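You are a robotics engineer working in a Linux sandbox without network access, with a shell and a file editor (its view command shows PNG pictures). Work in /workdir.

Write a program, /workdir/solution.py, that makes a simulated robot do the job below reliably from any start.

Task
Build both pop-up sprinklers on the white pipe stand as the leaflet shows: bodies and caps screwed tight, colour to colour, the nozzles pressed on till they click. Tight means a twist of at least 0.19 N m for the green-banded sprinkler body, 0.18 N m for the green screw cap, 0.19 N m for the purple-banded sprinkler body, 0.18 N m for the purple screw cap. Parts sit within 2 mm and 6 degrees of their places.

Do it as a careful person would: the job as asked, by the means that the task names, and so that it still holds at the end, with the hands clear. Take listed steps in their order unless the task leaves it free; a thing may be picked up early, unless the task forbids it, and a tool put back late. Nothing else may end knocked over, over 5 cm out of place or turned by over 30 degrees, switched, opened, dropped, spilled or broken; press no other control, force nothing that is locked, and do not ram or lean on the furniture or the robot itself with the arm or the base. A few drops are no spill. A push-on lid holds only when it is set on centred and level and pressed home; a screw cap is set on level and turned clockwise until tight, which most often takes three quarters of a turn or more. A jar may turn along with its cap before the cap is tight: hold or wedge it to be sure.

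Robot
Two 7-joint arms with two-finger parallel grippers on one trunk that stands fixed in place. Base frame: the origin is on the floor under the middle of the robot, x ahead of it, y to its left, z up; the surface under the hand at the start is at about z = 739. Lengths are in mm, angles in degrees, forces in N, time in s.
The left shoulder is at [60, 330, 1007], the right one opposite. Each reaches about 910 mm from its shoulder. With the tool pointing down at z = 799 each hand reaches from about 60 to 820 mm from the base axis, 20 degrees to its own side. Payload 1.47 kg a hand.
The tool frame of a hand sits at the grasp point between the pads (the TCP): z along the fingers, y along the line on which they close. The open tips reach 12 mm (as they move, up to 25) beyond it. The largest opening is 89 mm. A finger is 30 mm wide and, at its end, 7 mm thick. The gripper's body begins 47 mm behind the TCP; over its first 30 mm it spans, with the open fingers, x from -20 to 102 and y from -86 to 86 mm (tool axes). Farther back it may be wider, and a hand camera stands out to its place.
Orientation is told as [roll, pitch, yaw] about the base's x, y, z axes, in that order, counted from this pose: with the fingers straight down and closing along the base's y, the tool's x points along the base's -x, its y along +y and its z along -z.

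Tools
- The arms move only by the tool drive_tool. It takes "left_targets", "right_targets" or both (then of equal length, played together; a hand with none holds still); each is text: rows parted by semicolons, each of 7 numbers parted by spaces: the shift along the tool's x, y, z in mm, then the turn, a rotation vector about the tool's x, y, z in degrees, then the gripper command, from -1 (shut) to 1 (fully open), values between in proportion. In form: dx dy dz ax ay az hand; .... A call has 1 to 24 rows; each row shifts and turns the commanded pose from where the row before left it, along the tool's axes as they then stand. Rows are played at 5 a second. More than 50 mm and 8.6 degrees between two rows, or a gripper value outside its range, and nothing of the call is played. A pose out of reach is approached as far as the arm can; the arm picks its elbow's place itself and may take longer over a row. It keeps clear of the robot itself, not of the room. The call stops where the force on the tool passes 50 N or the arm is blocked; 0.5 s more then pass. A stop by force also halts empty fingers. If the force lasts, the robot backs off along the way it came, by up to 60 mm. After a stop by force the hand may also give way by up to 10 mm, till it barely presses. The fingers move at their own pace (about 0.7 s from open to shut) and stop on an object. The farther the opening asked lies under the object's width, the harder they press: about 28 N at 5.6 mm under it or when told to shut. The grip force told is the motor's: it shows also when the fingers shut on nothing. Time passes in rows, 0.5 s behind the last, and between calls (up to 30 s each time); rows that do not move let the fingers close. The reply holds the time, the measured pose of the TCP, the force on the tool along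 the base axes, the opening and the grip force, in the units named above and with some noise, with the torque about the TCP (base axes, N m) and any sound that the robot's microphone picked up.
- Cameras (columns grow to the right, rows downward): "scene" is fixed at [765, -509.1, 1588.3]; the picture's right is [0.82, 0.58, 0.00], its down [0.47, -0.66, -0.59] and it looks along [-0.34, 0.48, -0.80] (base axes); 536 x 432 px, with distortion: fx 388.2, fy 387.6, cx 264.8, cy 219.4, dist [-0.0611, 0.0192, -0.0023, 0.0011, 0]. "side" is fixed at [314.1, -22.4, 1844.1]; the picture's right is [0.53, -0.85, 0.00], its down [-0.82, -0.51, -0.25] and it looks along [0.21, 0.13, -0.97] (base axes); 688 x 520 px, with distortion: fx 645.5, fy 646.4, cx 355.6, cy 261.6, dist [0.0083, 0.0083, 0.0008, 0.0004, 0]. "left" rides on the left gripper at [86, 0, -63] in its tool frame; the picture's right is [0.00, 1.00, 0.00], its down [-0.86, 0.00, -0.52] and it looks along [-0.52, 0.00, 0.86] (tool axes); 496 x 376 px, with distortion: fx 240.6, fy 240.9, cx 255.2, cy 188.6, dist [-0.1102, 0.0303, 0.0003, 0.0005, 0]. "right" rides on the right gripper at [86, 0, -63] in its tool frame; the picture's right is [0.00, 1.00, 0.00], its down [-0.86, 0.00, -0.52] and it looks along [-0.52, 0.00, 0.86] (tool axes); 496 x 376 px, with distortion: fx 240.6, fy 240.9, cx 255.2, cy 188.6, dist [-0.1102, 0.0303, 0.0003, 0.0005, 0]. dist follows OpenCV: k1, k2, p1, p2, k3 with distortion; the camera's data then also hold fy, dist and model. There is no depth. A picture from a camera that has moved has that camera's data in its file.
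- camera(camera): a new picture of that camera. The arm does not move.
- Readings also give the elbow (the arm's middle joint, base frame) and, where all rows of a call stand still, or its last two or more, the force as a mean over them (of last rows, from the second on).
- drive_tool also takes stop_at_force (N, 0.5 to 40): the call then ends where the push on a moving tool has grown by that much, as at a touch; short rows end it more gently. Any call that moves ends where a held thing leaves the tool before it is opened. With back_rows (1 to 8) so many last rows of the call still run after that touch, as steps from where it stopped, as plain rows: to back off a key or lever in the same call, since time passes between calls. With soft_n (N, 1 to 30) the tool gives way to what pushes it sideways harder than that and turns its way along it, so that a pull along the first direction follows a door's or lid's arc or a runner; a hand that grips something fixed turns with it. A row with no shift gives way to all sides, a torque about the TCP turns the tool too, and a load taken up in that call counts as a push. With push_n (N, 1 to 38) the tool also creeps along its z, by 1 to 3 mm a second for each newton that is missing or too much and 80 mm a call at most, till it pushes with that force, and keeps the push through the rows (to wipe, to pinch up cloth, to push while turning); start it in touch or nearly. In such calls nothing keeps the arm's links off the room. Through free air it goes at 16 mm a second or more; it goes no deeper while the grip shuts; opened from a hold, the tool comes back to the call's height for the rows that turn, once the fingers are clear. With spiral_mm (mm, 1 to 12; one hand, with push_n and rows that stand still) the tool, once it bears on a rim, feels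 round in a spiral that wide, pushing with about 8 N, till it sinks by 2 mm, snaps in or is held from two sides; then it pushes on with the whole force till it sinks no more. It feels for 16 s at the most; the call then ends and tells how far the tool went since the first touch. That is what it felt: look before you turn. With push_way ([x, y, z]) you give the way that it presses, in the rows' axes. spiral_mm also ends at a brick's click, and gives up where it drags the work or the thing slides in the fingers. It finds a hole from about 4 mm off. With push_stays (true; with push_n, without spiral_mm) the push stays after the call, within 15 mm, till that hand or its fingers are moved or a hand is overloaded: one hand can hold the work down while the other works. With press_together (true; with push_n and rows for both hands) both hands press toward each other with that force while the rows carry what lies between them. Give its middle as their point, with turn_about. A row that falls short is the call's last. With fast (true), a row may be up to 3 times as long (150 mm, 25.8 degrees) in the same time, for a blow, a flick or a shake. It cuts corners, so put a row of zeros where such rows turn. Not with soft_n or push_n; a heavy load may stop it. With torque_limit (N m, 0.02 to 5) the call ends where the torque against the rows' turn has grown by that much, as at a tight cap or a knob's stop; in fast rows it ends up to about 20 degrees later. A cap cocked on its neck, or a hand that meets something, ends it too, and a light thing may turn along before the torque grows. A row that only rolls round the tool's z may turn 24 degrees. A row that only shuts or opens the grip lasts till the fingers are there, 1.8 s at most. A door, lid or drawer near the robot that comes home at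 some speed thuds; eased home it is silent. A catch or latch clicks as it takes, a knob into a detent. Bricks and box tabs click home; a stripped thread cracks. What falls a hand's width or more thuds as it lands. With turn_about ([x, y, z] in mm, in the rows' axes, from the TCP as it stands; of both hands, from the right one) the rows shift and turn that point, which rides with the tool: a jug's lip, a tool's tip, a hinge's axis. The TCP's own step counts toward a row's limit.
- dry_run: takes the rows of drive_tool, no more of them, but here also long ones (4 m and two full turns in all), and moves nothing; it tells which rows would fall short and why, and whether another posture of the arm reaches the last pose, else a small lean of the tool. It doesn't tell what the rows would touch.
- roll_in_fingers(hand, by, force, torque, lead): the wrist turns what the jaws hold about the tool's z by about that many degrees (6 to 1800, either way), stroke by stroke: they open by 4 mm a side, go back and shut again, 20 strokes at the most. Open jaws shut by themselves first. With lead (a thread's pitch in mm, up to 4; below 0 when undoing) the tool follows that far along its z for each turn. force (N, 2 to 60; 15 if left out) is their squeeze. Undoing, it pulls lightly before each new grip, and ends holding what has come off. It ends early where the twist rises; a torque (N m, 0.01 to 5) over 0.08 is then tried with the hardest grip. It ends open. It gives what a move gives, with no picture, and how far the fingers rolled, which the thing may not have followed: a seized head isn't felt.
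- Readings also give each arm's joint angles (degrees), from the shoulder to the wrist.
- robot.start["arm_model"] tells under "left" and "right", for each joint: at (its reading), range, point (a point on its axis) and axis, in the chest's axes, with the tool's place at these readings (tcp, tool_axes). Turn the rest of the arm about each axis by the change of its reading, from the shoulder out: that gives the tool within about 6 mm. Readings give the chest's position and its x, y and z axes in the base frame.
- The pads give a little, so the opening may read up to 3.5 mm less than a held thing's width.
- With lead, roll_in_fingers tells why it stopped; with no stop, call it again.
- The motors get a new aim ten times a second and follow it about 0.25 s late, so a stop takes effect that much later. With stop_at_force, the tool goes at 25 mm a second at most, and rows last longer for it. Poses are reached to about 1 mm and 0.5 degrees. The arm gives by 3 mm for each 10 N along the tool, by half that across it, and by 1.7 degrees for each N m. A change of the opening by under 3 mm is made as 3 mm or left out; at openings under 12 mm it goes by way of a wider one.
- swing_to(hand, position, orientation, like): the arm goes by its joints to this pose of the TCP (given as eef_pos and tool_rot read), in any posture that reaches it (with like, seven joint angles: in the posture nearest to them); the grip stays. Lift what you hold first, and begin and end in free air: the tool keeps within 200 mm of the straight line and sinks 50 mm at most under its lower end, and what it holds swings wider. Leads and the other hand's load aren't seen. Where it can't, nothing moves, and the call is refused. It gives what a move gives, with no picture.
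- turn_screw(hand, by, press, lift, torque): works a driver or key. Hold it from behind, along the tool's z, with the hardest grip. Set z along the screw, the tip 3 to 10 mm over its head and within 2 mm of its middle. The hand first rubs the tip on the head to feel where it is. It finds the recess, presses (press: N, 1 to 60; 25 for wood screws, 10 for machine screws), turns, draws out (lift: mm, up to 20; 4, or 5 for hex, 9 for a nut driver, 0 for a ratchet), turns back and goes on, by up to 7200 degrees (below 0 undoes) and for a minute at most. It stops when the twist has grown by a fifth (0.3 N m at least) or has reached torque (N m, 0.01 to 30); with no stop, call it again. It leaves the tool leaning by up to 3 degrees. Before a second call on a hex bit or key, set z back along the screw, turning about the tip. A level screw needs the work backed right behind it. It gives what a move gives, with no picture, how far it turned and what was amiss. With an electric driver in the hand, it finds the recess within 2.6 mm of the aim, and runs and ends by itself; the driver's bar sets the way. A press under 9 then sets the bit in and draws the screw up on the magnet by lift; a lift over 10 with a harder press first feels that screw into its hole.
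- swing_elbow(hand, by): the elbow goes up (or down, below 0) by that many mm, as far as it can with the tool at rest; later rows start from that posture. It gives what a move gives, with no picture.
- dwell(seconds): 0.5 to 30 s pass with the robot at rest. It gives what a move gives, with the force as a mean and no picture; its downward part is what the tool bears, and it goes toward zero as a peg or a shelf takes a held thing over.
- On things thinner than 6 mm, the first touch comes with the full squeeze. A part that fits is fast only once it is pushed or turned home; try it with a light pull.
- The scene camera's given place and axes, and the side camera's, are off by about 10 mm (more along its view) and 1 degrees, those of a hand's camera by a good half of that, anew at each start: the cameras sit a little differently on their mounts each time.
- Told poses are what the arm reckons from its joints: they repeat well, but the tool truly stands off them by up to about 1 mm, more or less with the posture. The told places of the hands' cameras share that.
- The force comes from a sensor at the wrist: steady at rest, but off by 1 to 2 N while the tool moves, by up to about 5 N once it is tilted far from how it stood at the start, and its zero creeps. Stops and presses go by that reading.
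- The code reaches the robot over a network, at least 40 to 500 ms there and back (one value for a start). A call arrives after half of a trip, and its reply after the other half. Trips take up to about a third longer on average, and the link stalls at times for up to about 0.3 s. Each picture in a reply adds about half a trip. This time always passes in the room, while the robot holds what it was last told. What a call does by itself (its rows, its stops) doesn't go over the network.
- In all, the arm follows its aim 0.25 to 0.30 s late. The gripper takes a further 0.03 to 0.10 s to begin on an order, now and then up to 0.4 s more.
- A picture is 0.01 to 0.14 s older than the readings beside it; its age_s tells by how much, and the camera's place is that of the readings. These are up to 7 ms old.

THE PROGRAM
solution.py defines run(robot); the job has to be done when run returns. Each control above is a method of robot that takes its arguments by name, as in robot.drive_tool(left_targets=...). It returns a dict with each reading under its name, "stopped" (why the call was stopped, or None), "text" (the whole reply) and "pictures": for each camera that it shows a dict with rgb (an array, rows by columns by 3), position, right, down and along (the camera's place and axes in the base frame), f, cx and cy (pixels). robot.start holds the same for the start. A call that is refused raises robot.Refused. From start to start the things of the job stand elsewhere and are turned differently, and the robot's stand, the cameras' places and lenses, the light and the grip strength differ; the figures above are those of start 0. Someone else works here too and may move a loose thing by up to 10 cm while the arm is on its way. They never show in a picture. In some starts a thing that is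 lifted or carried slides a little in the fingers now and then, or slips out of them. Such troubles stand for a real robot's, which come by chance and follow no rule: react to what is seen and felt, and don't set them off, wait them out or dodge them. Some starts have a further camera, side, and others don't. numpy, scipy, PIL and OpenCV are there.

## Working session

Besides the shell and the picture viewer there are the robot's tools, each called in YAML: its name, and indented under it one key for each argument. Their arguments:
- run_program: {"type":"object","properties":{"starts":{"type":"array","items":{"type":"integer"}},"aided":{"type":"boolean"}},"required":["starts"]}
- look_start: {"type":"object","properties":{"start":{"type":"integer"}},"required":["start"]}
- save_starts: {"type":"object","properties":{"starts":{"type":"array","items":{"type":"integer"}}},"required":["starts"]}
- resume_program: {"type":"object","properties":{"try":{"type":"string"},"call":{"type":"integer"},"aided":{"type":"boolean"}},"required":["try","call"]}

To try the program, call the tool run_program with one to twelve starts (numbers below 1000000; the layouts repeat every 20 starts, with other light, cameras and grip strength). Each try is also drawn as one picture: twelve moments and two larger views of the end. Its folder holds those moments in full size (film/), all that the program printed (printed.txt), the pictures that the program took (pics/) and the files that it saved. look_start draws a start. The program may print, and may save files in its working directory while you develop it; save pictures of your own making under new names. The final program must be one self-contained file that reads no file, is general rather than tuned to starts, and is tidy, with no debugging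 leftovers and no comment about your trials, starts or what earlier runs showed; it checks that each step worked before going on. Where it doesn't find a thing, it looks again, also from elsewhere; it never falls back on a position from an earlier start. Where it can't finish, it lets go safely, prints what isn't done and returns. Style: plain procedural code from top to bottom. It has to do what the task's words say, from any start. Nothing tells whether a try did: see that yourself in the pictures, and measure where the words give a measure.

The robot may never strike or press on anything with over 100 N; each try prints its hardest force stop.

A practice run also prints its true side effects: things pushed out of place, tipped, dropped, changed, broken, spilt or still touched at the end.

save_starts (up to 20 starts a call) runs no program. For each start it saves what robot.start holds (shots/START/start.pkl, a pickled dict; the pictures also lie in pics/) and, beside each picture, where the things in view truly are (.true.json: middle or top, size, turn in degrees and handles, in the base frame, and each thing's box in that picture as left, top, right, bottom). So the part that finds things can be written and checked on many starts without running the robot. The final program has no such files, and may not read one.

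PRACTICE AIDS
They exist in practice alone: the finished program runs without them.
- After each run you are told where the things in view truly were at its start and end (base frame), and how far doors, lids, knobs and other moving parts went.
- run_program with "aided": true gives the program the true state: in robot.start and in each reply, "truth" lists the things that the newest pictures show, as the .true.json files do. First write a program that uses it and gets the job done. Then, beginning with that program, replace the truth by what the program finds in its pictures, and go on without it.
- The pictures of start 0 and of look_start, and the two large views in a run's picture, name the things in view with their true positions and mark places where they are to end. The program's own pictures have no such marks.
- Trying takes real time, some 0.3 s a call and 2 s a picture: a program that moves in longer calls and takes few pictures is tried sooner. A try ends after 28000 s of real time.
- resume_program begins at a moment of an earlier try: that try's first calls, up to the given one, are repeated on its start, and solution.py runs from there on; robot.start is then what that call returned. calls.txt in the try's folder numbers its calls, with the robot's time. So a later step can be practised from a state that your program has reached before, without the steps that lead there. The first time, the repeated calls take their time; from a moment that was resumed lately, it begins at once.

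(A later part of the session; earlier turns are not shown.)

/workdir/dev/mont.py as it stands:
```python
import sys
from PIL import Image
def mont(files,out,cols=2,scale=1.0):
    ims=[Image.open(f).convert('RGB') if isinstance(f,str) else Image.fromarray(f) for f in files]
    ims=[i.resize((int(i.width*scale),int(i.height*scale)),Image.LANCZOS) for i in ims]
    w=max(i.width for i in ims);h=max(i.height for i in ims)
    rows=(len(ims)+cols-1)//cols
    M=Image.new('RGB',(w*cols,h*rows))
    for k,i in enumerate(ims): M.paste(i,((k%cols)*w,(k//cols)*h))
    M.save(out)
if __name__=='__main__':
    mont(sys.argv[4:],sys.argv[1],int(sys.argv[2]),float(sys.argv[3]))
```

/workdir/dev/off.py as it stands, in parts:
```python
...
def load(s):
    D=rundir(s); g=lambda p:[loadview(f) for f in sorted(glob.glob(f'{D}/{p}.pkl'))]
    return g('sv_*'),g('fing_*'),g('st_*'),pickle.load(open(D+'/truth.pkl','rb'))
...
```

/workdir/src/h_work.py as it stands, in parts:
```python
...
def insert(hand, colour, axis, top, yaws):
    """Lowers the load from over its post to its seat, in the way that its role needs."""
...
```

View /workdir/v/a.png

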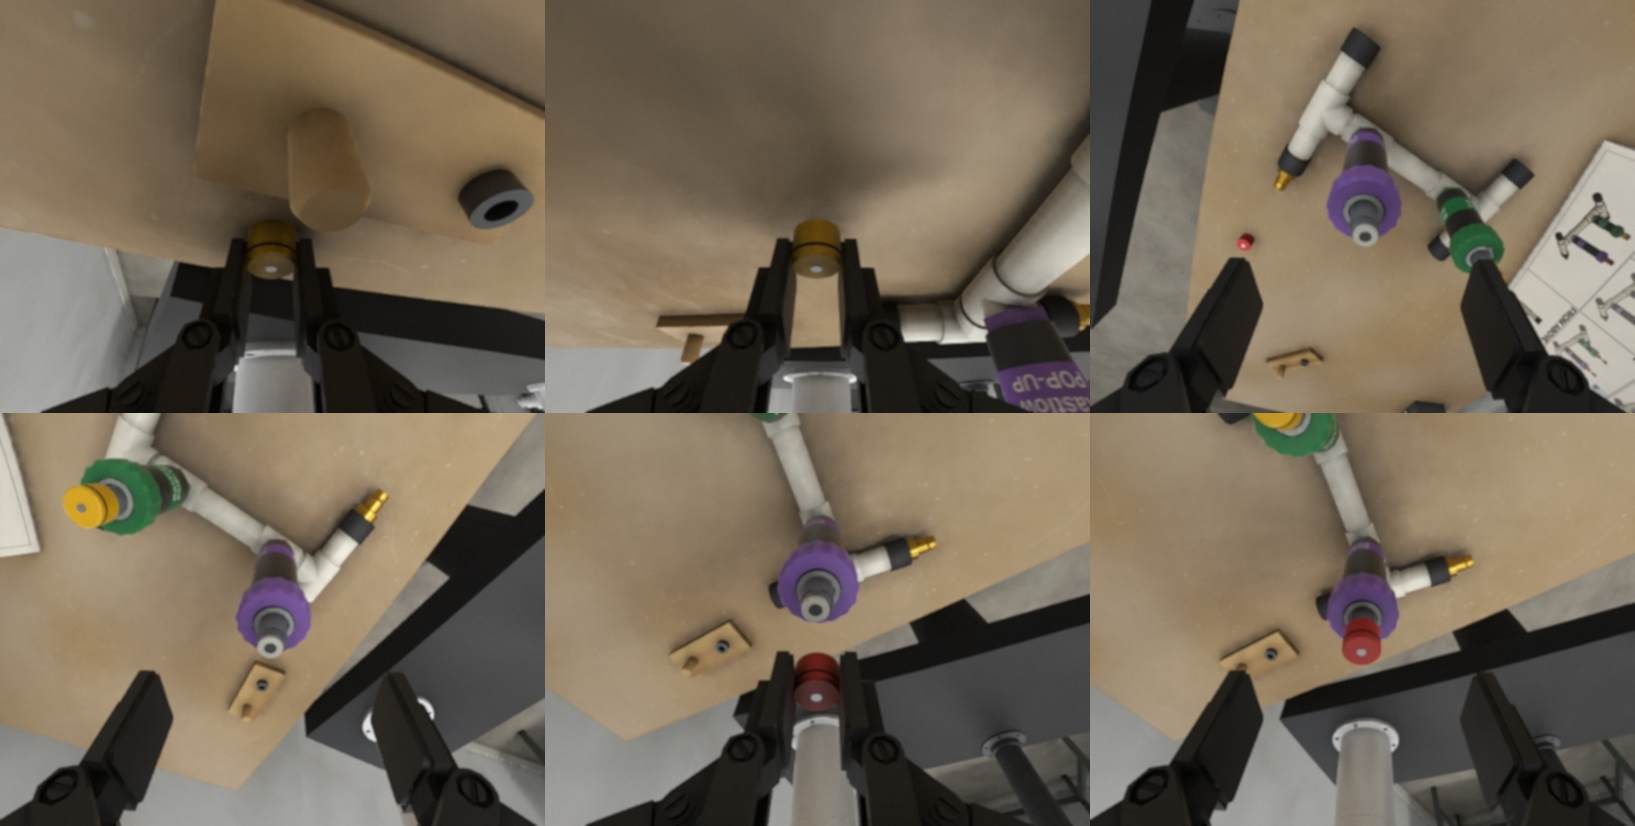

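View /workdir/runs/040_start126/film.png

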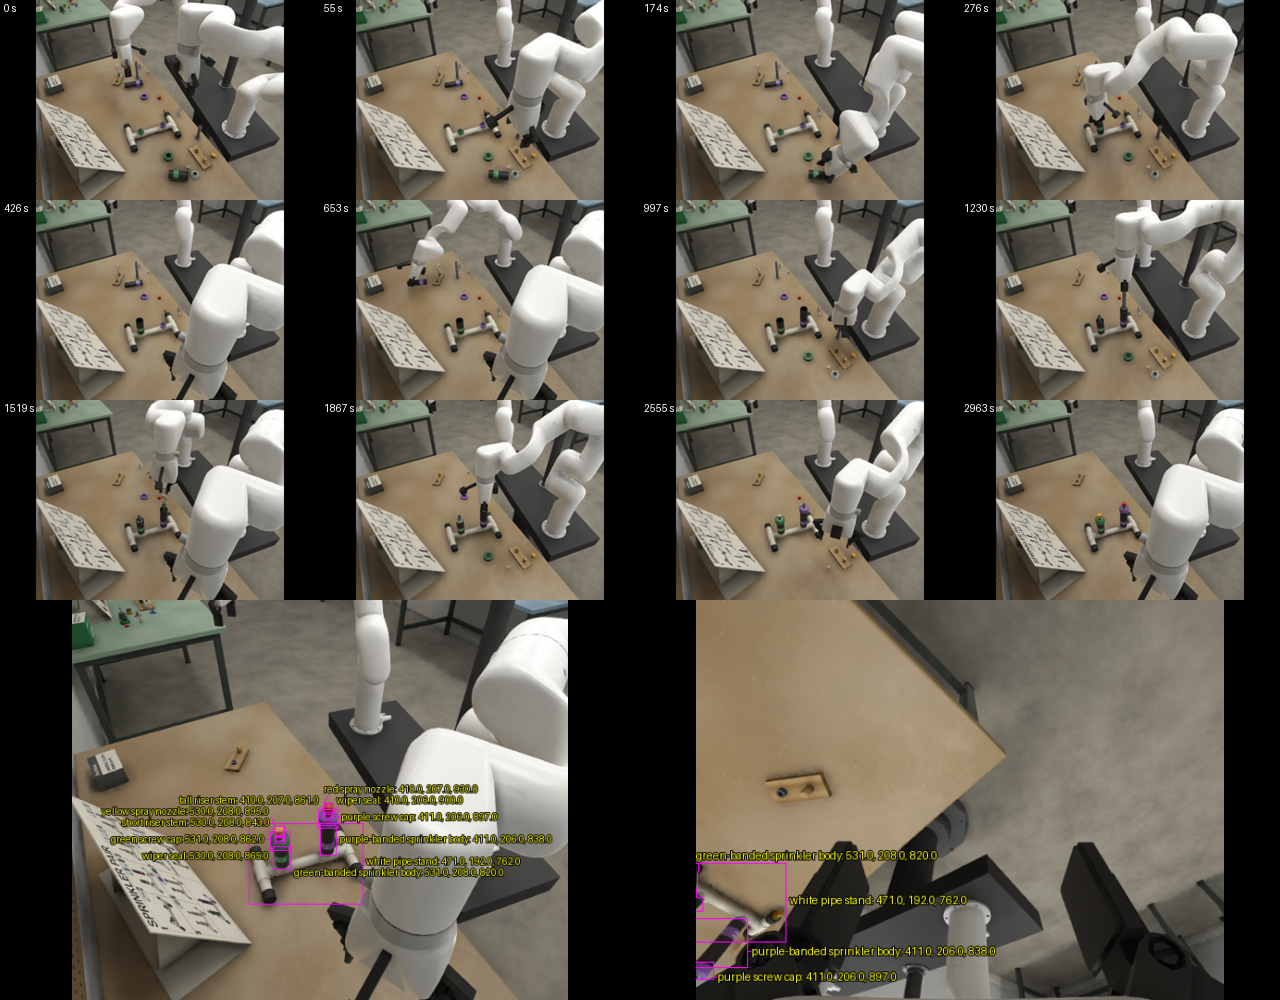

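```bash
cd /workdir && cmp solution.py runs/040_start126/solution.py && echo same && ls runs | tail -9
```

```text
same
038_start104
039_start104
040_start126
040_start127
040_start128
040_start129
040_start130
040_start131
040_start132
```

run_program:
  starts: [133,134,135,136,137,138,139]

```text
start 133: the program ran to its end; ended at 2391 s after 1639 calls; force stops 0; side effects: none; picture: runs/041_start133/film.png
truly, at the start (base frame, mm): white pipe stand middle [572.0, 80.0, 765.0], turned -84.0 degrees; short riser stem middle [320.0, 313.0, 788.0], turned 136.0 degrees; short riser spring middle [475.0, 247.0, 769.0], turned 111.0 degrees; wiper seal middle [401.0, 268.0, 746.0], turned 65.0 degrees; nozzle filter middle [421.0, 326.0, 750.0], turned 25.0 degrees; tall riser stem middle [361.0, 115.0, 806.0], turned -123.0 degrees; tall riser spring middle [458.0, -324.0, 798.0], turned -115.0 degrees; wiper seal middle [754.0, 19.0, 746.0], turned 1.0 degrees; nozzle filter middle [536.0, -381.0, 750.0], turned 173.0 degrees; green-banded sprinkler body middle [474.0, 397.0, 758.0], turned 97.0 degrees; green screw cap middle [685.0, 421.0, 748.0], turned 167.0 degrees; yellow spray nozzle middle [410.0, 45.0, 747.0], turned -175.0 degrees; purple-banded sprinkler body middle [658.0, -130.0, 758.0], turned -129.0 degrees; purple screw cap middle [665.0, -348.0, 748.0], turned -29.0 degrees; red spray nozzle middle [446.0, -67.0, 747.0], turned 74.0 degrees; wooden parts holder middle [471.0, -297.0, 758.0], turned -115.0 degrees
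truly, at the end (base frame, mm): white pipe stand middle [573.0, 81.0, 765.0], turned -85.0 degrees; short riser stem middle [554.0, 140.0, 846.0], turned 115.0 degrees; short riser spring middle [553.0, 140.0, 831.0], turned 87.0 degrees; wiper seal middle [553.0, 140.0, 868.0], turned 46.0 degrees; nozzle filter middle [555.0, 139.0, 887.0], turned 0.0 degrees; tall riser stem middle [564.0, 19.0, 864.0], turned -146.0 degrees; tall riser spring middle [564.0, 19.0, 848.0], turned -87.0 degrees; wiper seal middle [564.0, 20.0, 903.0], turned -13.0 degrees; nozzle filter middle [564.0, 19.0, 922.0], turned -150.0 degrees; green-banded sprinkler body middle [553.0, 139.0, 824.0], turned 166.0 degrees; green screw cap middle [553.0, 139.0, 865.0], turned -79.0 degrees; yellow spray nozzle middle [554.0, 140.0, 898.0], turned -159.0 degrees; purple-banded sprinkler body middle [564.0, 20.0, 841.0], turned 148.0 degrees; purple screw cap middle [564.0, 20.0, 900.0], turned 151.0 degrees; red spray nozzle middle [564.0, 19.0, 933.0], turned 78.0 degrees; wooden parts holder middle [353.0, 421.0, 758.0], turned -79.0 degrees
Both sprinklers are built.

start 134: the program ran to its end; ended at 2472 s after 1698 calls; force stops 0; side effects: none; picture: runs/041_start134/film.png
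truly, at the start (base frame, mm): white pipe stand middle [573.0, 239.0, 764.0], turned -83.0 degrees; short riser stem middle [711.0, 277.0, 787.0], turned 54.0 degrees; short riser spring middle [514.0, 578.0, 768.0], turned -98.0 degrees; wiper seal middle [408.0, 229.0, 745.0], turned 52.0 degrees; nozzle filter middle [563.0, 437.0, 749.0], turned -47.0 degrees; tall riser stem middle [608.0, -170.0, 805.0], turned 13.0 degrees; tall riser spring middle [489.0, -168.0, 797.0], turned -68.0 degrees; wiper seal middle [452.0, -270.0, 745.0], turned -97.0 degrees; nozzle filter middle [382.0, 84.0, 749.0], turned -33.0 degrees; green-banded sprinkler body middle [543.0, 497.0, 757.0], turned 177.0 degrees; green screw cap middle [758.0, 153.0, 747.0], turned 24.0 degrees; yellow spray nozzle middle [412.0, 397.0, 746.0], turned -139.0 degrees; purple-banded sprinkler body middle [780.0, -144.0, 757.0], turned 44.0 degrees; purple screw cap middle [616.0, 42.0, 747.0], turned 61.0 degrees; red spray nozzle middle [769.0, 70.0, 746.0], turned 9.0 degrees; wooden parts holder middle [430.0, 516.0, 757.0], turned -86.0 degrees
truly, at the end (base frame, mm): white pipe stand middle [569.0, 237.0, 764.0], turned -84.0 degrees; short riser stem middle [548.0, 295.0, 846.0], turned 42.0 degrees; wiper seal middle [548.0, 295.0, 867.0], turned 56.0 degrees; nozzle filter middle [549.0, 296.0, 886.0], turned -67.0 degrees; tall riser stem middle [561.0, 176.0, 863.0], turned 46.0 degrees; tall riser spring middle [562.0, 176.0, 847.0], turned -33.0 degrees; wiper seal middle [561.0, 176.0, 902.0], turned -60.0 degrees; nozzle filter middle [561.0, 176.0, 921.0], turned -9.0 degrees; green-banded sprinkler body middle [548.0, 295.0, 823.0], turned 35.0 degrees; green screw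 cap middle [548.0, 295.0, 864.0], turned -146.0 degrees; yellow spray nozzle middle [548.0, 296.0, 897.0], turned -158.0 degrees; purple-banded sprinkler body middle [561.0, 176.0, 840.0], turned -89.0 degrees; purple screw cap middle [561.0, 176.0, 899.0], turned -150.0 degrees; red spray nozzle middle [560.0, 177.0, 932.0], turned 132.0 degrees; wooden parts holder middle [430.0, 516.0, 757.0], turned -86.0 degrees
Both sprinklers are built.

start 135: the program ran to its end; ended at 2838 s after 1681 calls; force stops 0; side effects: none; picture: runs/041_start135/film.png
truly, at the start (base frame, mm): white pipe stand middle [602.0, 141.0, 767.0], turned -99.0 degrees; short riser stem middle [780.0, 237.0, 790.0], turned -109.0 degrees; short riser spring middle [502.0, 526.0, 770.0], turned -48.0 degrees; wiper seal middle [623.0, 327.0, 747.0], turned -122.0 degrees; nozzle filter middle [556.0, 484.0, 751.0], turned -125.0 degrees; tall riser stem middle [408.0, -375.0, 807.0], turned -176.0 degrees; tall riser spring middle [346.0, -215.0, 800.0], turned -104.0 degrees; wiper seal middle [531.0, -147.0, 747.0], turned 39.0 degrees; nozzle filter middle [456.0, -147.0, 751.0], turned 37.0 degrees; green-banded sprinkler body middle [755.0, 319.0, 759.0], turned -161.0 degrees; green screw cap middle [750.0, 493.0, 749.0], turned 104.0 degrees; yellow spray nozzle middle [720.0, 416.0, 749.0], turned 27.0 degrees; purple-banded sprinkler body middle [522.0, -322.0, 759.0], turned 51.0 degrees; purple screw cap middle [747.0, -244.0, 749.0], turned -128.0 degrees; red spray nozzle middle [665.0, -129.0, 749.0], turned 97.0 degrees; wooden parts holder middle [353.0, -186.0, 759.0], turned -104.0 degrees
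truly, at the end (base frame, mm): white pipe stand middle [598.0, 142.0, 767.0], turned -99.0 degrees; short riser stem middle [593.0, 204.0, 848.0], turned -128.0 degrees; short riser spring middle [592.0, 204.0, 832.0], turned -85.0 degrees; wiper seal middle [592.0, 204.0, 869.0], turned -136.0 degrees; nozzle filter middle [592.0, 204.0, 889.0], turned 177.0 degrees; tall riser stem middle [574.0, 85.0, 865.0], turned -129.0 degrees; tall riser spring middle [573.0, 85.0, 850.0], turned -70.0 degrees; wiper seal middle [574.0, 85.0, 904.0], turned 63.0 degrees; nozzle filter middle [574.0, 85.0, 923.0], turned 51.0 degrees; green-banded sprinkler body middle [593.0, 203.0, 825.0], turned -166.0 degrees; green screw cap middle [593.0, 203.0, 866.0], turned -139.0 degrees; yellow spray nozzle middle [593.0, 204.0, 899.0], turned 11.0 degrees; purple-banded sprinkler body middle [574.0, 85.0, 842.0], turned 80.0 degrees; purple screw cap middle [574.0, 85.0, 901.0], turned 37.0 degrees; red spray nozzle middle [573.0, 85.0, 934.0], turned 114.0 degrees; wooden parts holder middle [548.0, 416.0, 759.0], turned -97.0 degrees
Both sprinklers are built.

start 136: the program ran to its end; ended at 2643 s after 1610 calls; force stops 0; side effects: none; picture: runs/041_start136/film.png
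truly, at the start (base frame, mm): white pipe stand middle [440.0, -67.0, 758.0], turned 59.0 degrees; short riser stem middle [584.0, 199.0, 781.0], turned 1.0 degrees; short riser spring middle [524.0, 314.0, 762.0], turned -107.0 degrees; wiper seal middle [461.0, 140.0, 739.0], turned 157.0 degrees; nozzle filter middle [416.0, 335.0, 743.0], turned 174.0 degrees; tall riser stem middle [565.0, -358.0, 799.0], turned -152.0 degrees; tall riser spring middle [292.0, -384.0, 791.0], turned -97.0 degrees; wiper seal middle [382.0, -421.0, 739.0], turned -83.0 degrees; nozzle filter middle [251.0, -444.0, 743.0], turned 83.0 degrees; green-banded sprinkler body middle [379.0, 200.0, 750.0], turned -168.0 degrees; green screw cap middle [255.0, 159.0, 741.0], turned -79.0 degrees; yellow spray nozzle middle [574.0, 311.0, 740.0], turned -23.0 degrees; purple-banded sprinkler body middle [237.0, -153.0, 750.0], turned 100.0 degrees; purple screw cap middle [451.0, -494.0, 741.0], turned 119.0 degrees; red spray nozzle middle [628.0, -311.0, 740.0], turned -2.0 degrees; wooden parts holder middle [326.0, 303.0, 751.0], turned -92.0 degrees
truly, at the end (base frame, mm): white pipe stand middle [435.0, -73.0, 758.0], turned 57.0 degrees; short riser stem middle [415.0, -131.0, 839.0], turned -43.0 degrees; wiper seal middle [480.0, -30.0, 896.0], turned 126.0 degrees; nozzle filter middle [480.0, -30.0, 915.0], turned 130.0 degrees; tall riser stem middle [480.0, -30.0, 857.0], turned -120.0 degrees; tall riser spring middle [479.0, -30.0, 841.0], turned -56.0 degrees; wiper seal middle [415.0, -131.0, 861.0], turned -43.0 degrees; nozzle filter middle [416.0, -130.0, 880.0], turned 145.0 degrees; green-banded sprinkler body middle [415.0, -131.0, 816.0], turned -56.0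 degrees; green screw cap middle [415.0, -131.0, 858.0], turned 25.0 degrees; yellow spray nozzle middle [415.0, -131.0, 891.0], turned -69.0 degrees; purple-banded sprinkler body middle [480.0, -30.0, 834.0], turned -44.0 degrees; purple screw cap middle [480.0, -30.0, 893.0], turned -53.0 degrees; red spray nozzle middle [480.0, -30.0, 926.0], turned 38.0 degrees
Both sprinklers are built.

start 137: the program ran to its end; ended at 3112 s after 1819 calls; force stops 0; side effects: none; picture: runs/041_start137/film.png
truly, at the start (base frame, mm): white pipe stand middle [612.0, -108.0, 767.0], turned 80.0 degrees; short riser stem middle [797.0, 149.0, 790.0], turned 112.0 degrees; short riser spring middle [465.0, 268.0, 770.0], turned -44.0 degrees; wiper seal middle [438.0, 39.0, 747.0], turned 143.0 degrees; nozzle filter middle [735.0, 76.0, 751.0], turned 158.0 degrees; tall riser stem middle [423.0, -98.0, 807.0], turned 13.0 degrees; tall riser spring middle [406.0, -409.0, 799.0], turned -142.0 degrees; wiper seal middle [660.0, -309.0, 747.0], turned 82.0 degrees; nozzle filter middle [337.0, -474.0, 751.0], turned -43.0 degrees; green-banded sprinkler body middle [471.0, 217.0, 759.0], turned -139.0 degrees; green screw cap middle [623.0, 86.0, 749.0], turned 162.0 degrees; yellow spray nozzle middle [648.0, 151.0, 749.0], turned -21.0 degrees; purple-banded sprinkler body middle [675.0, -413.0, 759.0], turned 35.0 degrees; purple screw cap middle [385.0, -228.0, 749.0], turned -127.0 degrees; red spray nozzle middle [340.0, -122.0, 749.0], turned 23.0 degrees; wooden parts holder middle [430.0, -390.0, 759.0], turned -142.0 degrees
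truly, at the end (base frame, mm): white pipe stand middle [610.0, -110.0, 767.0], turned 79.0 degrees; short riser stem middle [614.0, -172.0, 848.0], turned 97.0 degrees; short riser spring middle [614.0, -171.0, 832.0], turned -94.0 degrees; wiper seal middle [636.0, -55.0, 904.0], turned 129.0 degrees; nozzle filter middle [637.0, -55.0, 923.0], turned 140.0 degrees; tall riser stem middle [636.0, -54.0, 865.0], turned 131.0 degrees; tall riser spring middle [635.0, -55.0, 849.0], turned -90.0 degrees; wiper seal middle [614.0, -172.0, 869.0], turned 115.0 degrees; nozzle filter middle [615.0, -171.0, 888.0], turned -3.0 degrees; green-banded sprinkler body middle [614.0, -172.0, 825.0], turned -127.0 degrees; green screw cap middle [614.0, -172.0, 866.0], turned -75.0 degrees; yellow spray nozzle middle [614.0, -172.0, 899.0], turned -66.0 degrees; purple-banded sprinkler body middle [636.0, -54.0, 842.0], turned -107.0 degrees; purple screw cap middle [636.0, -54.0, 901.0], turned 0.0 degrees; red spray nozzle middle [636.0, -54.0, 934.0], turned 16.0 degrees; wooden parts holder middle [430.0, -390.0, 759.0], turned -142.0 degrees
Trying again: the seal is not under the hand.
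Trying again: the seal is not where it was.
Both sprinklers are built.

start 138: the program ran to its end; ended at 2634 s after 1729 calls; force stops 0; side effects: none; picture: runs/041_start138/film.png
truly, at the start (base frame, mm): white pipe stand middle [676.0, 34.0, 773.0], turned -109.0 degrees; short riser stem middle [828.0, 253.0, 796.0], turned -82.0 degrees; short riser spring middle [605.0, 271.0, 777.0], turned 141.0 degrees; wiper seal middle [765.0, 322.0, 754.0], turned -40.0 degrees; nozzle filter middle [541.0, 463.0, 758.0], turned -102.0 degrees; tall riser stem middle [450.0, -418.0, 814.0], turned -6.0 degrees; tall riser spring middle [359.0, -370.0, 806.0], turned -91.0 degrees; wiper seal middle [521.0, -267.0, 754.0], turned -32.0 degrees; nozzle filter middle [644.0, -326.0, 758.0], turned -138.0 degrees; green-banded sprinkler body middle [466.0, 217.0, 766.0], turned -139.0 degrees; green screw cap middle [502.0, 92.0, 756.0], turned -18.0 degrees; yellow spray nozzle middle [491.0, 350.0, 755.0], turned 55.0 degrees; purple-banded sprinkler body middle [420.0, -199.0, 766.0], turned -150.0 degrees; purple screw cap middle [448.0, -16.0, 756.0], turned 176.0 degrees; red spray nozzle middle [536.0, -145.0, 755.0], turned 146.0 degrees; wooden parts holder middle [360.0, -340.0, 766.0], turned -91.0 degrees
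truly, at the end (base frame, mm): white pipe stand middle [679.0, 34.0, 773.0], turned -109.0 degrees; short riser stem middle [684.0, 95.0, 854.0], turned -101.0 degrees; short riser spring middle [684.0, 96.0, 839.0], turned 113.0 degrees; wiper seal middle [684.0, 95.0, 876.0], turned -72.0 degrees; nozzle filter middle [685.0, 95.0, 896.0], turned -144.0 degrees; tall riser stem middle [645.0, -18.0, 872.0], turned 31.0 degrees; tall riser spring middle [645.0, -18.0, 856.0], turned -62.0 degrees; wiper seal middle [645.0, -18.0, 911.0], turned -20.0 degrees; nozzle filter middle [646.0, -18.0, 931.0], turned -105.0 degrees; green-banded sprinkler body middle [685.0, 95.0, 831.0], turned 55.0 degrees; green screw cap middle [685.0, 95.0, 873.0], turned 129.0 degrees; yellow spray nozzle middle [684.0, 95.0, 906.0], turned 49.0 degrees; purple-banded sprinkler body middle [645.0, -18.0, 849.0], turned -32.0 degrees; purple screw cap middle [645.0, -18.0, 908.0], turned -81.0 degrees; red spray nozzle middle [645.0, -18.0, 942.0], turned 128.0 degrees
Trying again: the red nozzle has left the fingers.
Both sprinklers are built.

start 139: the program ran to its end; ended at 2774 s after 1652 calls; force stops 0; side effects: none; picture: runs/041_start139/film.png
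truly, at the start (base frame, mm): white pipe stand middle [460.0, 71.0, 760.0], turned -106.0 degrees; short riser stem middle [586.0, 510.0, 783.0], turned -118.0 degrees; short riser spring middle [371.0, 516.0, 763.0], turned 174.0 degrees; wiper seal middle [614.0, -3.0, 741.0], turned -9.0 degrees; nozzle filter middle [531.0, 315.0, 745.0], turned 67.0 degrees; tall riser stem middle [685.0, 15.0, 801.0], turned -140.0 degrees; tall riser spring middle [327.0, -318.0, 793.0], turned -63.0 degrees; wiper seal middle [615.0, -314.0, 741.0], turned 56.0 degrees; nozzle filter middle [565.0, -268.0, 745.0], turned 118.0 degrees; green-banded sprinkler body middle [631.0, 287.0, 752.0], turned 143.0 degrees; green screw cap middle [393.0, 321.0, 743.0], turned -60.0 degrees; yellow spray nozzle middle [575.0, 439.0, 742.0], turned 137.0 degrees; purple-banded sprinkler body middle [629.0, -120.0, 752.0], turned 28.0 degrees; purple screw cap middle [477.0, -185.0, 743.0], turned 51.0 degrees; red spray nozzle middle [392.0, -97.0, 742.0], turned -68.0 degrees; wooden parts holder middle [313.0, -291.0, 753.0], turned -63.0 degrees
truly, at the end (base frame, mm): white pipe stand middle [457.0, 74.0, 760.0], turned -107.0 degrees; short riser stem middle [460.0, 136.0, 841.0], turned -168.0 degrees; short riser spring middle [459.0, 136.0, 825.0], turned 118.0 degrees; wiper seal middle [460.0, 136.0, 863.0], turned 12.0 degrees; nozzle filter middle [461.0, 136.0, 882.0], turned 39.0 degrees; tall riser stem middle [426.0, 21.0, 859.0], turned -161.0 degrees; tall riser spring middle [425.0, 20.0, 843.0], turned -38.0 degrees; wiper seal middle [426.0, 21.0, 898.0], turned 97.0 degrees; nozzle filter middle [426.0, 21.0, 917.0], turned 164.0 degrees; green-banded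 sprinkler body middle [460.0, 136.0, 818.0], turned 10.0 degrees; green screw cap middle [460.0, 136.0, 860.0], turned 52.0 degrees; yellow spray nozzle middle [460.0, 136.0, 893.0], turned 106.0 degrees; purple-banded sprinkler body middle [425.0, 21.0, 836.0], turned -89.0 degrees; purple screw cap middle [425.0, 21.0, 895.0], turned -141.0 degrees; red spray nozzle middle [426.0, 21.0, 928.0], turned -61.0 degrees; wooden parts holder middle [438.0, 456.0, 753.0], turned -99.0 degrees
Trying again: the seal is not under the hand.
Trying again: the seal is not where it was.
Both sprinklers are built.
```

```bash
cd /workdir && cat > /tmp/a.py <<'E'
import glob,cv2,sys,json
import numpy as np
sys.path.insert(0,'dev')
from mont import mont
ims=[]
for s,xy in ((134,(514,578)),(136,(524,314))):
    F=sorted(glob.glob(f'runs/041_start{s}/pics/*.png'),key=lambda f:int(f.split('/')[-1].split('_')[0]))
    def tcp(f):
        j=json.load(open(f[:-4]+'.json')); p=np.array(j['position']); d=np.array(j['down']); a=np.array(j['along'])
        x=-.86*d-.52*a; z=-.52*d+.86*a
        return p-86*x+80*z
    near=[i for i,f in enumerate(F) if 'left' in f and np.linalg.norm(tcp(f)[:2]-xy)<14 and tcp(f)[2]<830]
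    i=near[-1]; print(s,near)
    ims+=[cv2.imread(F[k])[...,::-1].copy() for k in (i,i+1,i+3)]
mont(ims,'v/a.png',3,1.1)
E
python3 /tmp/a.py
```

```text
134 [70, 71]
136 [70, 71]
```

View /workdir/v/a.png

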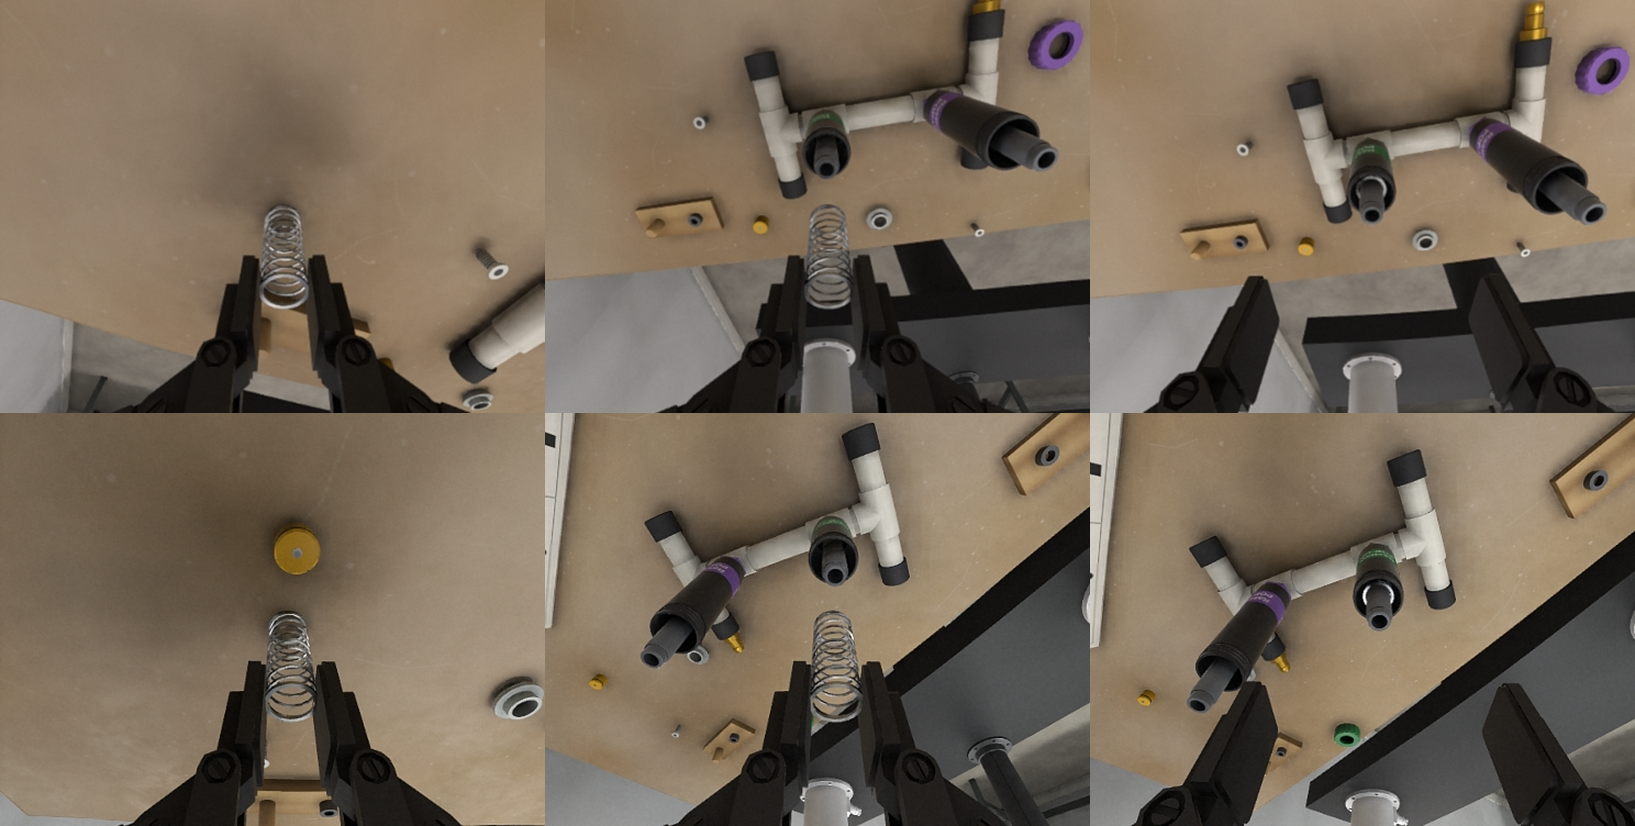

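run_program:
  starts: [140,141,142,143,144,145]

```text
start 140: the program ran to its end; ended at 2477 s after 1662 calls; force stops 0; side effects: none; picture: runs/042_start140/film.png
truly, at the start (base frame, mm): white pipe stand middle [520.0, 86.0, 761.0], turned -78.0 degrees; short riser stem middle [349.0, 259.0, 784.0], turned 155.0 degrees; short riser spring middle [328.0, 456.0, 764.0], turned -28.0 degrees; wiper seal middle [710.0, 201.0, 742.0], turned 146.0 degrees; nozzle filter middle [518.0, 261.0, 746.0], turned -48.0 degrees; tall riser stem middle [687.0, -39.0, 802.0], turned 101.0 degrees; tall riser spring middle [423.0, -285.0, 794.0], turned -108.0 degrees; wiper seal middle [770.0, -220.0, 742.0], turned 34.0 degrees; nozzle filter middle [553.0, -313.0, 746.0], turned 98.0 degrees; green-banded sprinkler body middle [583.0, 440.0, 753.0], turned 14.0 degrees; green screw cap middle [363.0, 69.0, 744.0], turned 111.0 degrees; yellow spray nozzle middle [720.0, 87.0, 743.0], turned 92.0 degrees; purple-banded sprinkler body middle [590.0, -125.0, 753.0], turned -11.0 degrees; purple screw cap middle [595.0, -237.0, 744.0], turned 77.0 degrees; red spray nozzle middle [375.0, -52.0, 743.0], turned 107.0 degrees; wooden parts holder middle [433.0, -256.0, 754.0], turned -108.0 degrees
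truly, at the end (base frame, mm): white pipe stand middle [521.0, 85.0, 761.0], turned -78.0 degrees; short riser stem middle [494.0, 141.0, 842.0], turned 136.0 degrees; short riser spring middle [494.0, 141.0, 827.0], turned -73.0 degrees; wiper seal middle [494.0, 141.0, 864.0], turned 134.0 degrees; nozzle filter middle [495.0, 141.0, 883.0], turned -63.0 degrees; tall riser stem middle [519.0, 23.0, 860.0], turned 115.0 degrees; tall riser spring middle [518.0, 23.0, 844.0], turned -73.0 degrees; wiper seal middle [519.0, 23.0, 899.0], turned 58.0 degrees; nozzle filter middle [519.0, 24.0, 918.0], turned 129.0 degrees; green-banded sprinkler body middle [494.0, 140.0, 819.0], turned 160.0 degrees; green screw cap middle [494.0, 140.0, 861.0], turned -105.0 degrees; yellow spray nozzle middle [494.0, 141.0, 894.0], turned 85.0 degrees; purple-banded sprinkler body middle [519.0, 23.0, 837.0], turned 76.0 degrees; purple screw cap middle [519.0, 23.0, 896.0], turned -113.0 degrees; red spray nozzle middle [519.0, 23.0, 929.0], turned 122.0 degrees; wooden parts holder middle [379.0, 420.0, 754.0], turned -84.0 degrees
Trying again: the green cap is not under the hand.
Trying again: the green cap is not where it was.
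Both sprinklers are built.

start 141: the program ran to its end; ended at 2487 s after 1666 calls; force stops 0; side effects: none; picture: runs/042_start141/film.png
truly, at the start (base frame, mm): white pipe stand middle [498.0, 100.0, 762.0], turned 137.0 degrees; short riser stem middle [345.0, 283.0, 785.0], turned -177.0 degrees; short riser spring middle [529.0, 416.0, 765.0], turned -40.0 degrees; wiper seal middle [399.0, 605.0, 742.0], turned 24.0 degrees; nozzle filter middle [664.0, 270.0, 746.0], turned -68.0 degrees; tall riser stem middle [745.0, 74.0, 802.0], turned -89.0 degrees; tall riser spring middle [573.0, -296.0, 795.0], turned -105.0 degrees; wiper seal middle [747.0, -272.0, 742.0], turned 51.0 degrees; nozzle filter middle [462.0, -91.0, 746.0], turned 63.0 degrees; green-banded sprinkler body middle [561.0, 335.0, 754.0], turned -130.0 degrees; green screw cap middle [539.0, 518.0, 744.0], turned 12.0 degrees; yellow spray nozzle middle [714.0, 432.0, 744.0], turned -71.0 degrees; purple-banded sprinkler body middle [700.0, 300.0, 754.0], turned 95.0 degrees; purple screw cap middle [465.0, -175.0, 744.0], turned 44.0 degrees; red spray nozzle middle [739.0, -83.0, 744.0], turned -68.0 degrees; wooden parts holder middle [389.0, 448.0, 754.0], turned -84.0 degrees
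truly, at the end (base frame, mm): white pipe stand middle [493.0, 103.0, 762.0], turned 136.0 degrees; short riser stem middle [546.0, 73.0, 843.0], turned 151.0 degrees; short riser spring middle [545.0, 73.0, 827.0], turned -97.0 degrees; wiper seal middle [460.0, 155.0, 900.0], turned -43.0 degrees; nozzle filter middle [461.0, 154.0, 918.0], turned -82.0 degrees; tall riser stem middle [460.0, 155.0, 860.0], turned -106.0 degrees; tall riser spring middle [460.0, 154.0, 845.0], turned -69.0 degrees; wiper seal middle [546.0, 72.0, 865.0], turned -151.0 degrees; nozzle filter middle [546.0, 73.0, 884.0], turned 74.0 degrees; green-banded sprinkler body middle [547.0, 72.0, 820.0], turned 121.0 degrees; green screw cap middle [547.0, 72.0, 862.0], turned 94.0 degrees; yellow spray nozzle middle [546.0, 73.0, 895.0], turned -101.0 degrees; purple-banded sprinkler body middle [460.0, 155.0, 838.0], turned -123.0 degrees; purple screw cap middle [460.0, 155.0, 897.0], turned -150.0 degrees; red spray nozzle middle [461.0, 154.0, 929.0], turned -40.0 degrees; wooden parts holder middle [389.0, 448.0, 754.0], turned -84.0 degrees
Trying again: the seal has left the fingers.
Both sprinklers are built.

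start 142: the program ran to its end; ended at 2329 s after 1591 calls; force stops 0; side effects: none; picture: runs/042_start142/film.png
truly, at the start (base frame, mm): white pipe stand middle [619.0, 214.0, 762.0], turned 9.0 degrees; short riser stem middle [450.0, 449.0, 785.0], turned -71.0 degrees; short riser spring middle [432.0, 255.0, 766.0], turned -39.0 degrees; wiper seal middle [569.0, 384.0, 743.0], turned -126.0 degrees; nozzle filter middle [362.0, 504.0, 747.0], turned -55.0 degrees; tall riser stem middle [684.0, -46.0, 803.0], turned 18.0 degrees; tall riser spring middle [452.0, -212.0, 795.0], turned -78.0 degrees; wiper seal middle [654.0, -140.0, 743.0], turned -44.0 degrees; nozzle filter middle [546.0, -166.0, 747.0], turned -100.0 degrees; green-banded sprinkler body middle [693.0, 498.0, 755.0], turned -35.0 degrees; green screw cap middle [503.0, 589.0, 745.0], turned 151.0 degrees; yellow spray nozzle middle [351.0, 304.0, 744.0], turned -109.0 degrees; purple-banded sprinkler body middle [500.0, -31.0, 755.0], turned 67.0 degrees; purple screw cap middle [430.0, 166.0, 745.0], turned 55.0 degrees; red spray nozzle middle [600.0, -171.0, 744.0], turned 132.0 degrees; wooden parts holder middle [446.0, -183.0, 755.0], turned -78.0 degrees
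truly, at the end (base frame, mm): white pipe stand middle [614.0, 208.0, 762.0], turned 7.0 degrees; short riser stem middle [557.0, 186.0, 843.0], turned -106.0 degrees; short riser spring middle [558.0, 185.0, 828.0], turned -66.0 degrees; wiper seal middle [557.0, 185.0, 865.0], turned -156.0 degrees; nozzle filter middle [558.0, 186.0, 886.0], turned -72.0 degrees; tall riser stem middle [675.0, 201.0, 861.0], turned 40.0 degrees; tall riser spring middle [674.0, 200.0, 845.0], turned -46.0 degrees; wiper seal middle [675.0, 200.0, 900.0], turned -19.0 degrees; nozzle filter middle [674.0, 201.0, 919.0], turned -71.0 degrees; green-banded sprinkler body middle [557.0, 186.0, 821.0], turned -160.0 degrees; green screw cap middle [557.0, 186.0, 862.0], turned -112.0 degrees; yellow spray nozzle middle [557.0, 186.0, 896.0], turned -124.0 degrees; purple-banded sprinkler body middle [676.0, 201.0, 838.0], turned -50.0 degrees; purple screw cap middle [676.0, 201.0, 897.0], turned -158.0 degrees; red spray nozzle middle [675.0, 201.0, 930.0], turned 168.0 degrees; wooden parts holder middle [395.0, 543.0, 755.0], turned -82.0 degrees
Both sprinklers are built.

start 143: the program ran to its end; ended at 2352 s after 1582 calls; force stops 0; side effects: none; picture: runs/042_start143/film.png
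truly, at the start (base frame, mm): white pipe stand middle [592.0, -8.0, 758.0], turned -103.0 degrees; short riser stem middle [901.0, 318.0, 781.0], turned -22.0 degrees; short riser spring middle [481.0, 152.0, 762.0], turned -163.0 degrees; wiper seal middle [545.0, 217.0, 739.0], turned 101.0 degrees; nozzle filter middle [544.0, 488.0, 743.0], turned -157.0 degrees; tall riser stem middle [735.0, -67.0, 799.0], turned 118.0 degrees; tall riser spring middle [457.0, -414.0, 791.0], turned -122.0 degrees; wiper seal middle [430.0, -59.0, 739.0], turned 32.0 degrees; nozzle filter middle [507.0, -215.0, 743.0], turned 124.0 degrees; green-banded sprinkler body middle [420.0, 170.0, 751.0], turned -95.0 degrees; green screw cap middle [804.0, 431.0, 741.0], turned -30.0 degrees; yellow spray nozzle middle [691.0, 164.0, 740.0], turned 52.0 degrees; purple-banded sprinkler body middle [634.0, -320.0, 751.0], turned -142.0 degrees; purple screw cap middle [437.0, 36.0, 741.0], turned -86.0 degrees; red spray nozzle middle [416.0, -231.0, 740.0], turned -123.0 degrees; wooden parts holder middle [473.0, -388.0, 751.0], turned -122.0 degrees
truly, at the end (base frame, mm): white pipe stand middle [587.0, -7.0, 758.0], turned -105.0 degrees; short riser stem middle [588.0, 54.0, 840.0], turned -55.0 degrees; short riser spring middle [589.0, 53.0, 824.0], turned -173.0 degrees; wiper seal middle [588.0, 54.0, 861.0], turned 79.0 degrees; nozzle filter middle [588.0, 53.0, 880.0], turned 100.0 degrees; tall riser stem middle [558.0, -62.0, 857.0], turned 114.0 degrees; wiper seal middle [558.0, -61.0, 896.0], turned -11.0 degrees; nozzle filter middle [557.0, -62.0, 915.0], turned 145.0 degrees; green-banded sprinkler body middle [588.0, 55.0, 817.0], turned -179.0 degrees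; green screw cap middle [588.0, 55.0, 858.0], turned 61.0 degrees; yellow spray nozzle middle [588.0, 54.0, 891.0], turned 41.0 degrees; purple-banded sprinkler body middle [557.0, -61.0, 834.0], turned 74.0 degrees; purple screw cap middle [557.0, -61.0, 893.0], turned 56.0 degrees; red spray nozzle middle [557.0, -62.0, 926.0], turned -113.0 degrees; wooden parts holder middle [523.0, 394.0, 751.0], turned -100.0 degrees; wooden parts holder middle [473.0, -388.0, 751.0], turned -122.0 degrees
Both sprinklers are built.

start 144: the program ran to its end; ended at 2432 s after 1677 calls; force stops 0; side effects: none; picture: runs/042_start144/film.png
truly, at the start (base frame, mm): white pipe stand middle [568.0, 119.0, 762.0], turned -102.0 degrees; short riser stem middle [635.0, 335.0, 785.0], turned -1.0 degrees; short riser spring middle [443.0, 406.0, 766.0], turned 34.0 degrees; wiper seal middle [765.0, 201.0, 743.0], turned 121.0 degrees; nozzle filter middle [434.0, 187.0, 747.0], turned 21.0 degrees; tall riser stem middle [530.0, -118.0, 803.0], turned -118.0 degrees; tall riser spring middle [350.0, -233.0, 795.0], turned -76.0 degrees; wiper seal middle [551.0, -196.0, 743.0], turned -46.0 degrees; nozzle filter middle [638.0, -211.0, 747.0], turned -34.0 degrees; green-banded sprinkler body middle [734.0, 99.0, 754.0], turned -147.0 degrees; green screw cap middle [748.0, 312.0, 745.0], turned 175.0 degrees; yellow spray nozzle middle [447.0, 251.0, 744.0], turned 128.0 degrees; purple-banded sprinkler body middle [367.0, -45.0, 754.0], turned -54.0 degrees; purple screw cap middle [566.0, -314.0, 745.0], turned 161.0 degrees; red spray nozzle middle [583.0, -69.0, 744.0], turned -157.0 degrees; wooden parts holder middle [343.0, -204.0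, 755.0], turned -76.0 degrees
truly, at the end (base frame, mm): white pipe stand middle [562.0, 116.0, 762.0], turned -104.0 degrees; short riser stem middle [563.0, 178.0, 843.0], turned -22.0 degrees; short riser spring middle [563.0, 178.0, 828.0], turned -1.0 degrees; wiper seal middle [562.0, 177.0, 865.0], turned 139.0 degrees; tall riser stem middle [534.0, 61.0, 861.0], turned -110.0 degrees; tall riser spring middle [534.0, 61.0, 845.0], turned -33.0 degrees; wiper seal middle [534.0, 62.0, 900.0], turned -33.0 degrees; nozzle filter middle [534.0, 62.0, 919.0], turned -1.0 degrees; green-banded sprinkler body middle [562.0, 178.0, 820.0], turned -153.0 degrees; green screw cap middle [562.0, 178.0, 862.0], turned -68.0 degrees; yellow spray nozzle middle [563.0, 178.0, 895.0], turned 124.0 degrees; purple-banded sprinkler body middle [533.0, 62.0, 838.0], turned -143.0 degrees; purple screw cap middle [533.0, 62.0, 897.0], turned -26.0 degrees; red spray nozzle middle [534.0, 61.0, 930.0], turned -169.0 degrees; wooden parts holder middle [511.0, 499.0, 755.0], turned -102.0 degrees
Both sprinklers are built.

start 145: the program ran to its end; ended at 3011 s after 1724 calls; force stops 0; side effects: none; picture: runs/042_start145/film.png
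truly, at the start (base frame, mm): white pipe stand middle [598.0, -31.0, 776.0], turned 88.0 degrees; short riser stem middle [738.0, 1.0, 799.0], turned 92.0 degrees; short riser spring middle [747.0, 172.0, 779.0], turned 40.0 degrees; wiper seal middle [421.0, 65.0, 756.0], turned -128.0 degrees; nozzle filter middle [535.0, 152.0, 754.0], turned 53.0 degrees; tall riser stem middle [545.0, -252.0, 816.0], turned 12.0 degrees; tall riser spring middle [481.0, -454.0, 808.0], turned -93.0 degrees; wiper seal middle [697.0, -352.0, 756.0], turned 60.0 degrees; nozzle filter middle [488.0, -347.0, 760.0], turned 107.0 degrees; green-banded sprinkler body middle [616.0, 290.0, 768.0], turned -115.0 degrees; green screw cap middle [679.0, 197.0, 758.0], turned 175.0 degrees; yellow spray nozzle middle [662.0, 140.0, 758.0], turned 150.0 degrees; purple-banded sprinkler body middle [753.0, -187.0, 768.0], turned 69.0 degrees; purple screw cap middle [431.0, -105.0, 758.0], turned -55.0 degrees; red spray nozzle middle [631.0, -265.0, 758.0], turned 130.0 degrees; wooden parts holder middle [508.0, 230.0, 768.0], turned -105.0 degrees
truly, at the end (base frame, mm): white pipe stand middle [588.0, -29.0, 776.0], turned 85.0 degrees; short riser stem middle [598.0, -91.0, 857.0], turned 68.0 degrees; short riser spring middle [597.0, -91.0, 841.0], turned 14.0 degrees; wiper seal middle [609.0, 29.0, 913.0], turned -138.0 degrees; nozzle filter middle [609.0, 30.0, 932.0], turned 42.0 degrees; tall riser stem middle [609.0, 29.0, 874.0], turned 23.0 degrees; tall riser spring middle [608.0, 28.0, 858.0], turned -53.0 degrees; wiper seal middle [598.0, -90.0, 878.0], turned 74.0 degrees; nozzle filter middle [599.0, -90.0, 897.0], turned -51.0 degrees; green-banded sprinkler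 body middle [598.0, -91.0, 834.0], turned 34.0 degrees; green screw cap middle [598.0, -91.0, 875.0], turned -177.0 degrees; yellow spray nozzle middle [598.0, -90.0, 908.0], turned 106.0 degrees; purple-banded sprinkler body middle [609.0, 29.0, 851.0], turned -110.0 degrees; purple screw cap middle [609.0, 29.0, 910.0], turned 80.0 degrees; red spray nozzle middle [609.0, 29.0, 943.0], turned 161.0 degrees; wooden parts holder middle [483.0, -424.0, 768.0], turned -93.0 degrees
Both sprinklers are built.
```

```bash
cd /workdir && cmp solution.py runs/042_start142/solution.py && cp solution.py /workdir/dev/final_042.py; ls runs/042_start142; python3 - <<'E'
L=[l.split() for l in open('runs/042_start142/calls.txt')]
L=[l for l in L if l[0].isdigit()]
cams=[(int(l[0]),float(l[1])) for l in L if l[3]=='camera']
print([(i+1,*c) for i,c in enumerate(cams)][-38:])
E
tail -3 runs/042_start142/calls.txt; ls runs/042_start142/pics | grep png | sort -n | tail -38 | tr '\n' ' '
```

```text
calls.txt
film
film.png
pics
printed.txt
solution.py
[(125, 1273, 1846.6), (126, 1279, 1853.2), (127, 1291, 1863.9), (128, 1299, 1884.1), (129, 1326, 1915.8), (130, 1329, 1921.4), (131, 1332, 1932.4), (132, 1335, 1938.7), (133, 1339, 1950.4), (134, 1344, 1958.9), (135, 1350, 1967.4), (136, 1357, 1974.5), (137, 1365, 1996.0), (138, 1406, 2038.3), (139, 1409, 2043.8), (140, 1412, 2054.9), (141, 1415, 2061.1), (142, 1426, 2088.3), (143, 1429, 2093.9), (144, 1433, 2098.7), (145, 1446, 2109.9), (146, 1452, 2125.7), (147, 1487, 2160.0), (148, 1490, 2165.6), (149, 1495, 2182.1), (150, 1498, 2187.7), (151, 1502, 2192.4), (152, 1507, 2197.5), (153, 1512, 2205.8), (154, 1524, 2225.7), (155, 1527, 2232.0), (156, 1530, 2242.8), (157, 1533, 2248.6), (158, 1537, 2253.1), (159, 1545, 2260.4), (160, 1552, 2277.7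), (161, 1587, 2314.0), (162, 1590, 2319.6)]
1589 2319.5 s dwell
1590 2319.6 s camera
1591 2328.7 s drive_tool
1337_left.png 1343_left.png 1355_left.png 1363_left.png 1391_left.png 1394_left.png 1397_left.png 1400_left.png 1404_left.png 1409_left.png 1415_left.png 1422_left.png 1430_left.png 1472_left.png 1475_left.png 1478_left.png 1481_left.png 1492_left.png 1495_left.png 1499_left.png 1512_left.png 1519_left.png 1554_left.png 1557_left.png 1562_right.png 1565_right.png 1569_right.png 1574_right.png 1579_right.png 1591_left.png 1595_left.png 1598_left.png 1601_left.png 1605_left.png 1613_left.png 1620_left.png 1655_left.png 1658_left.png 
```

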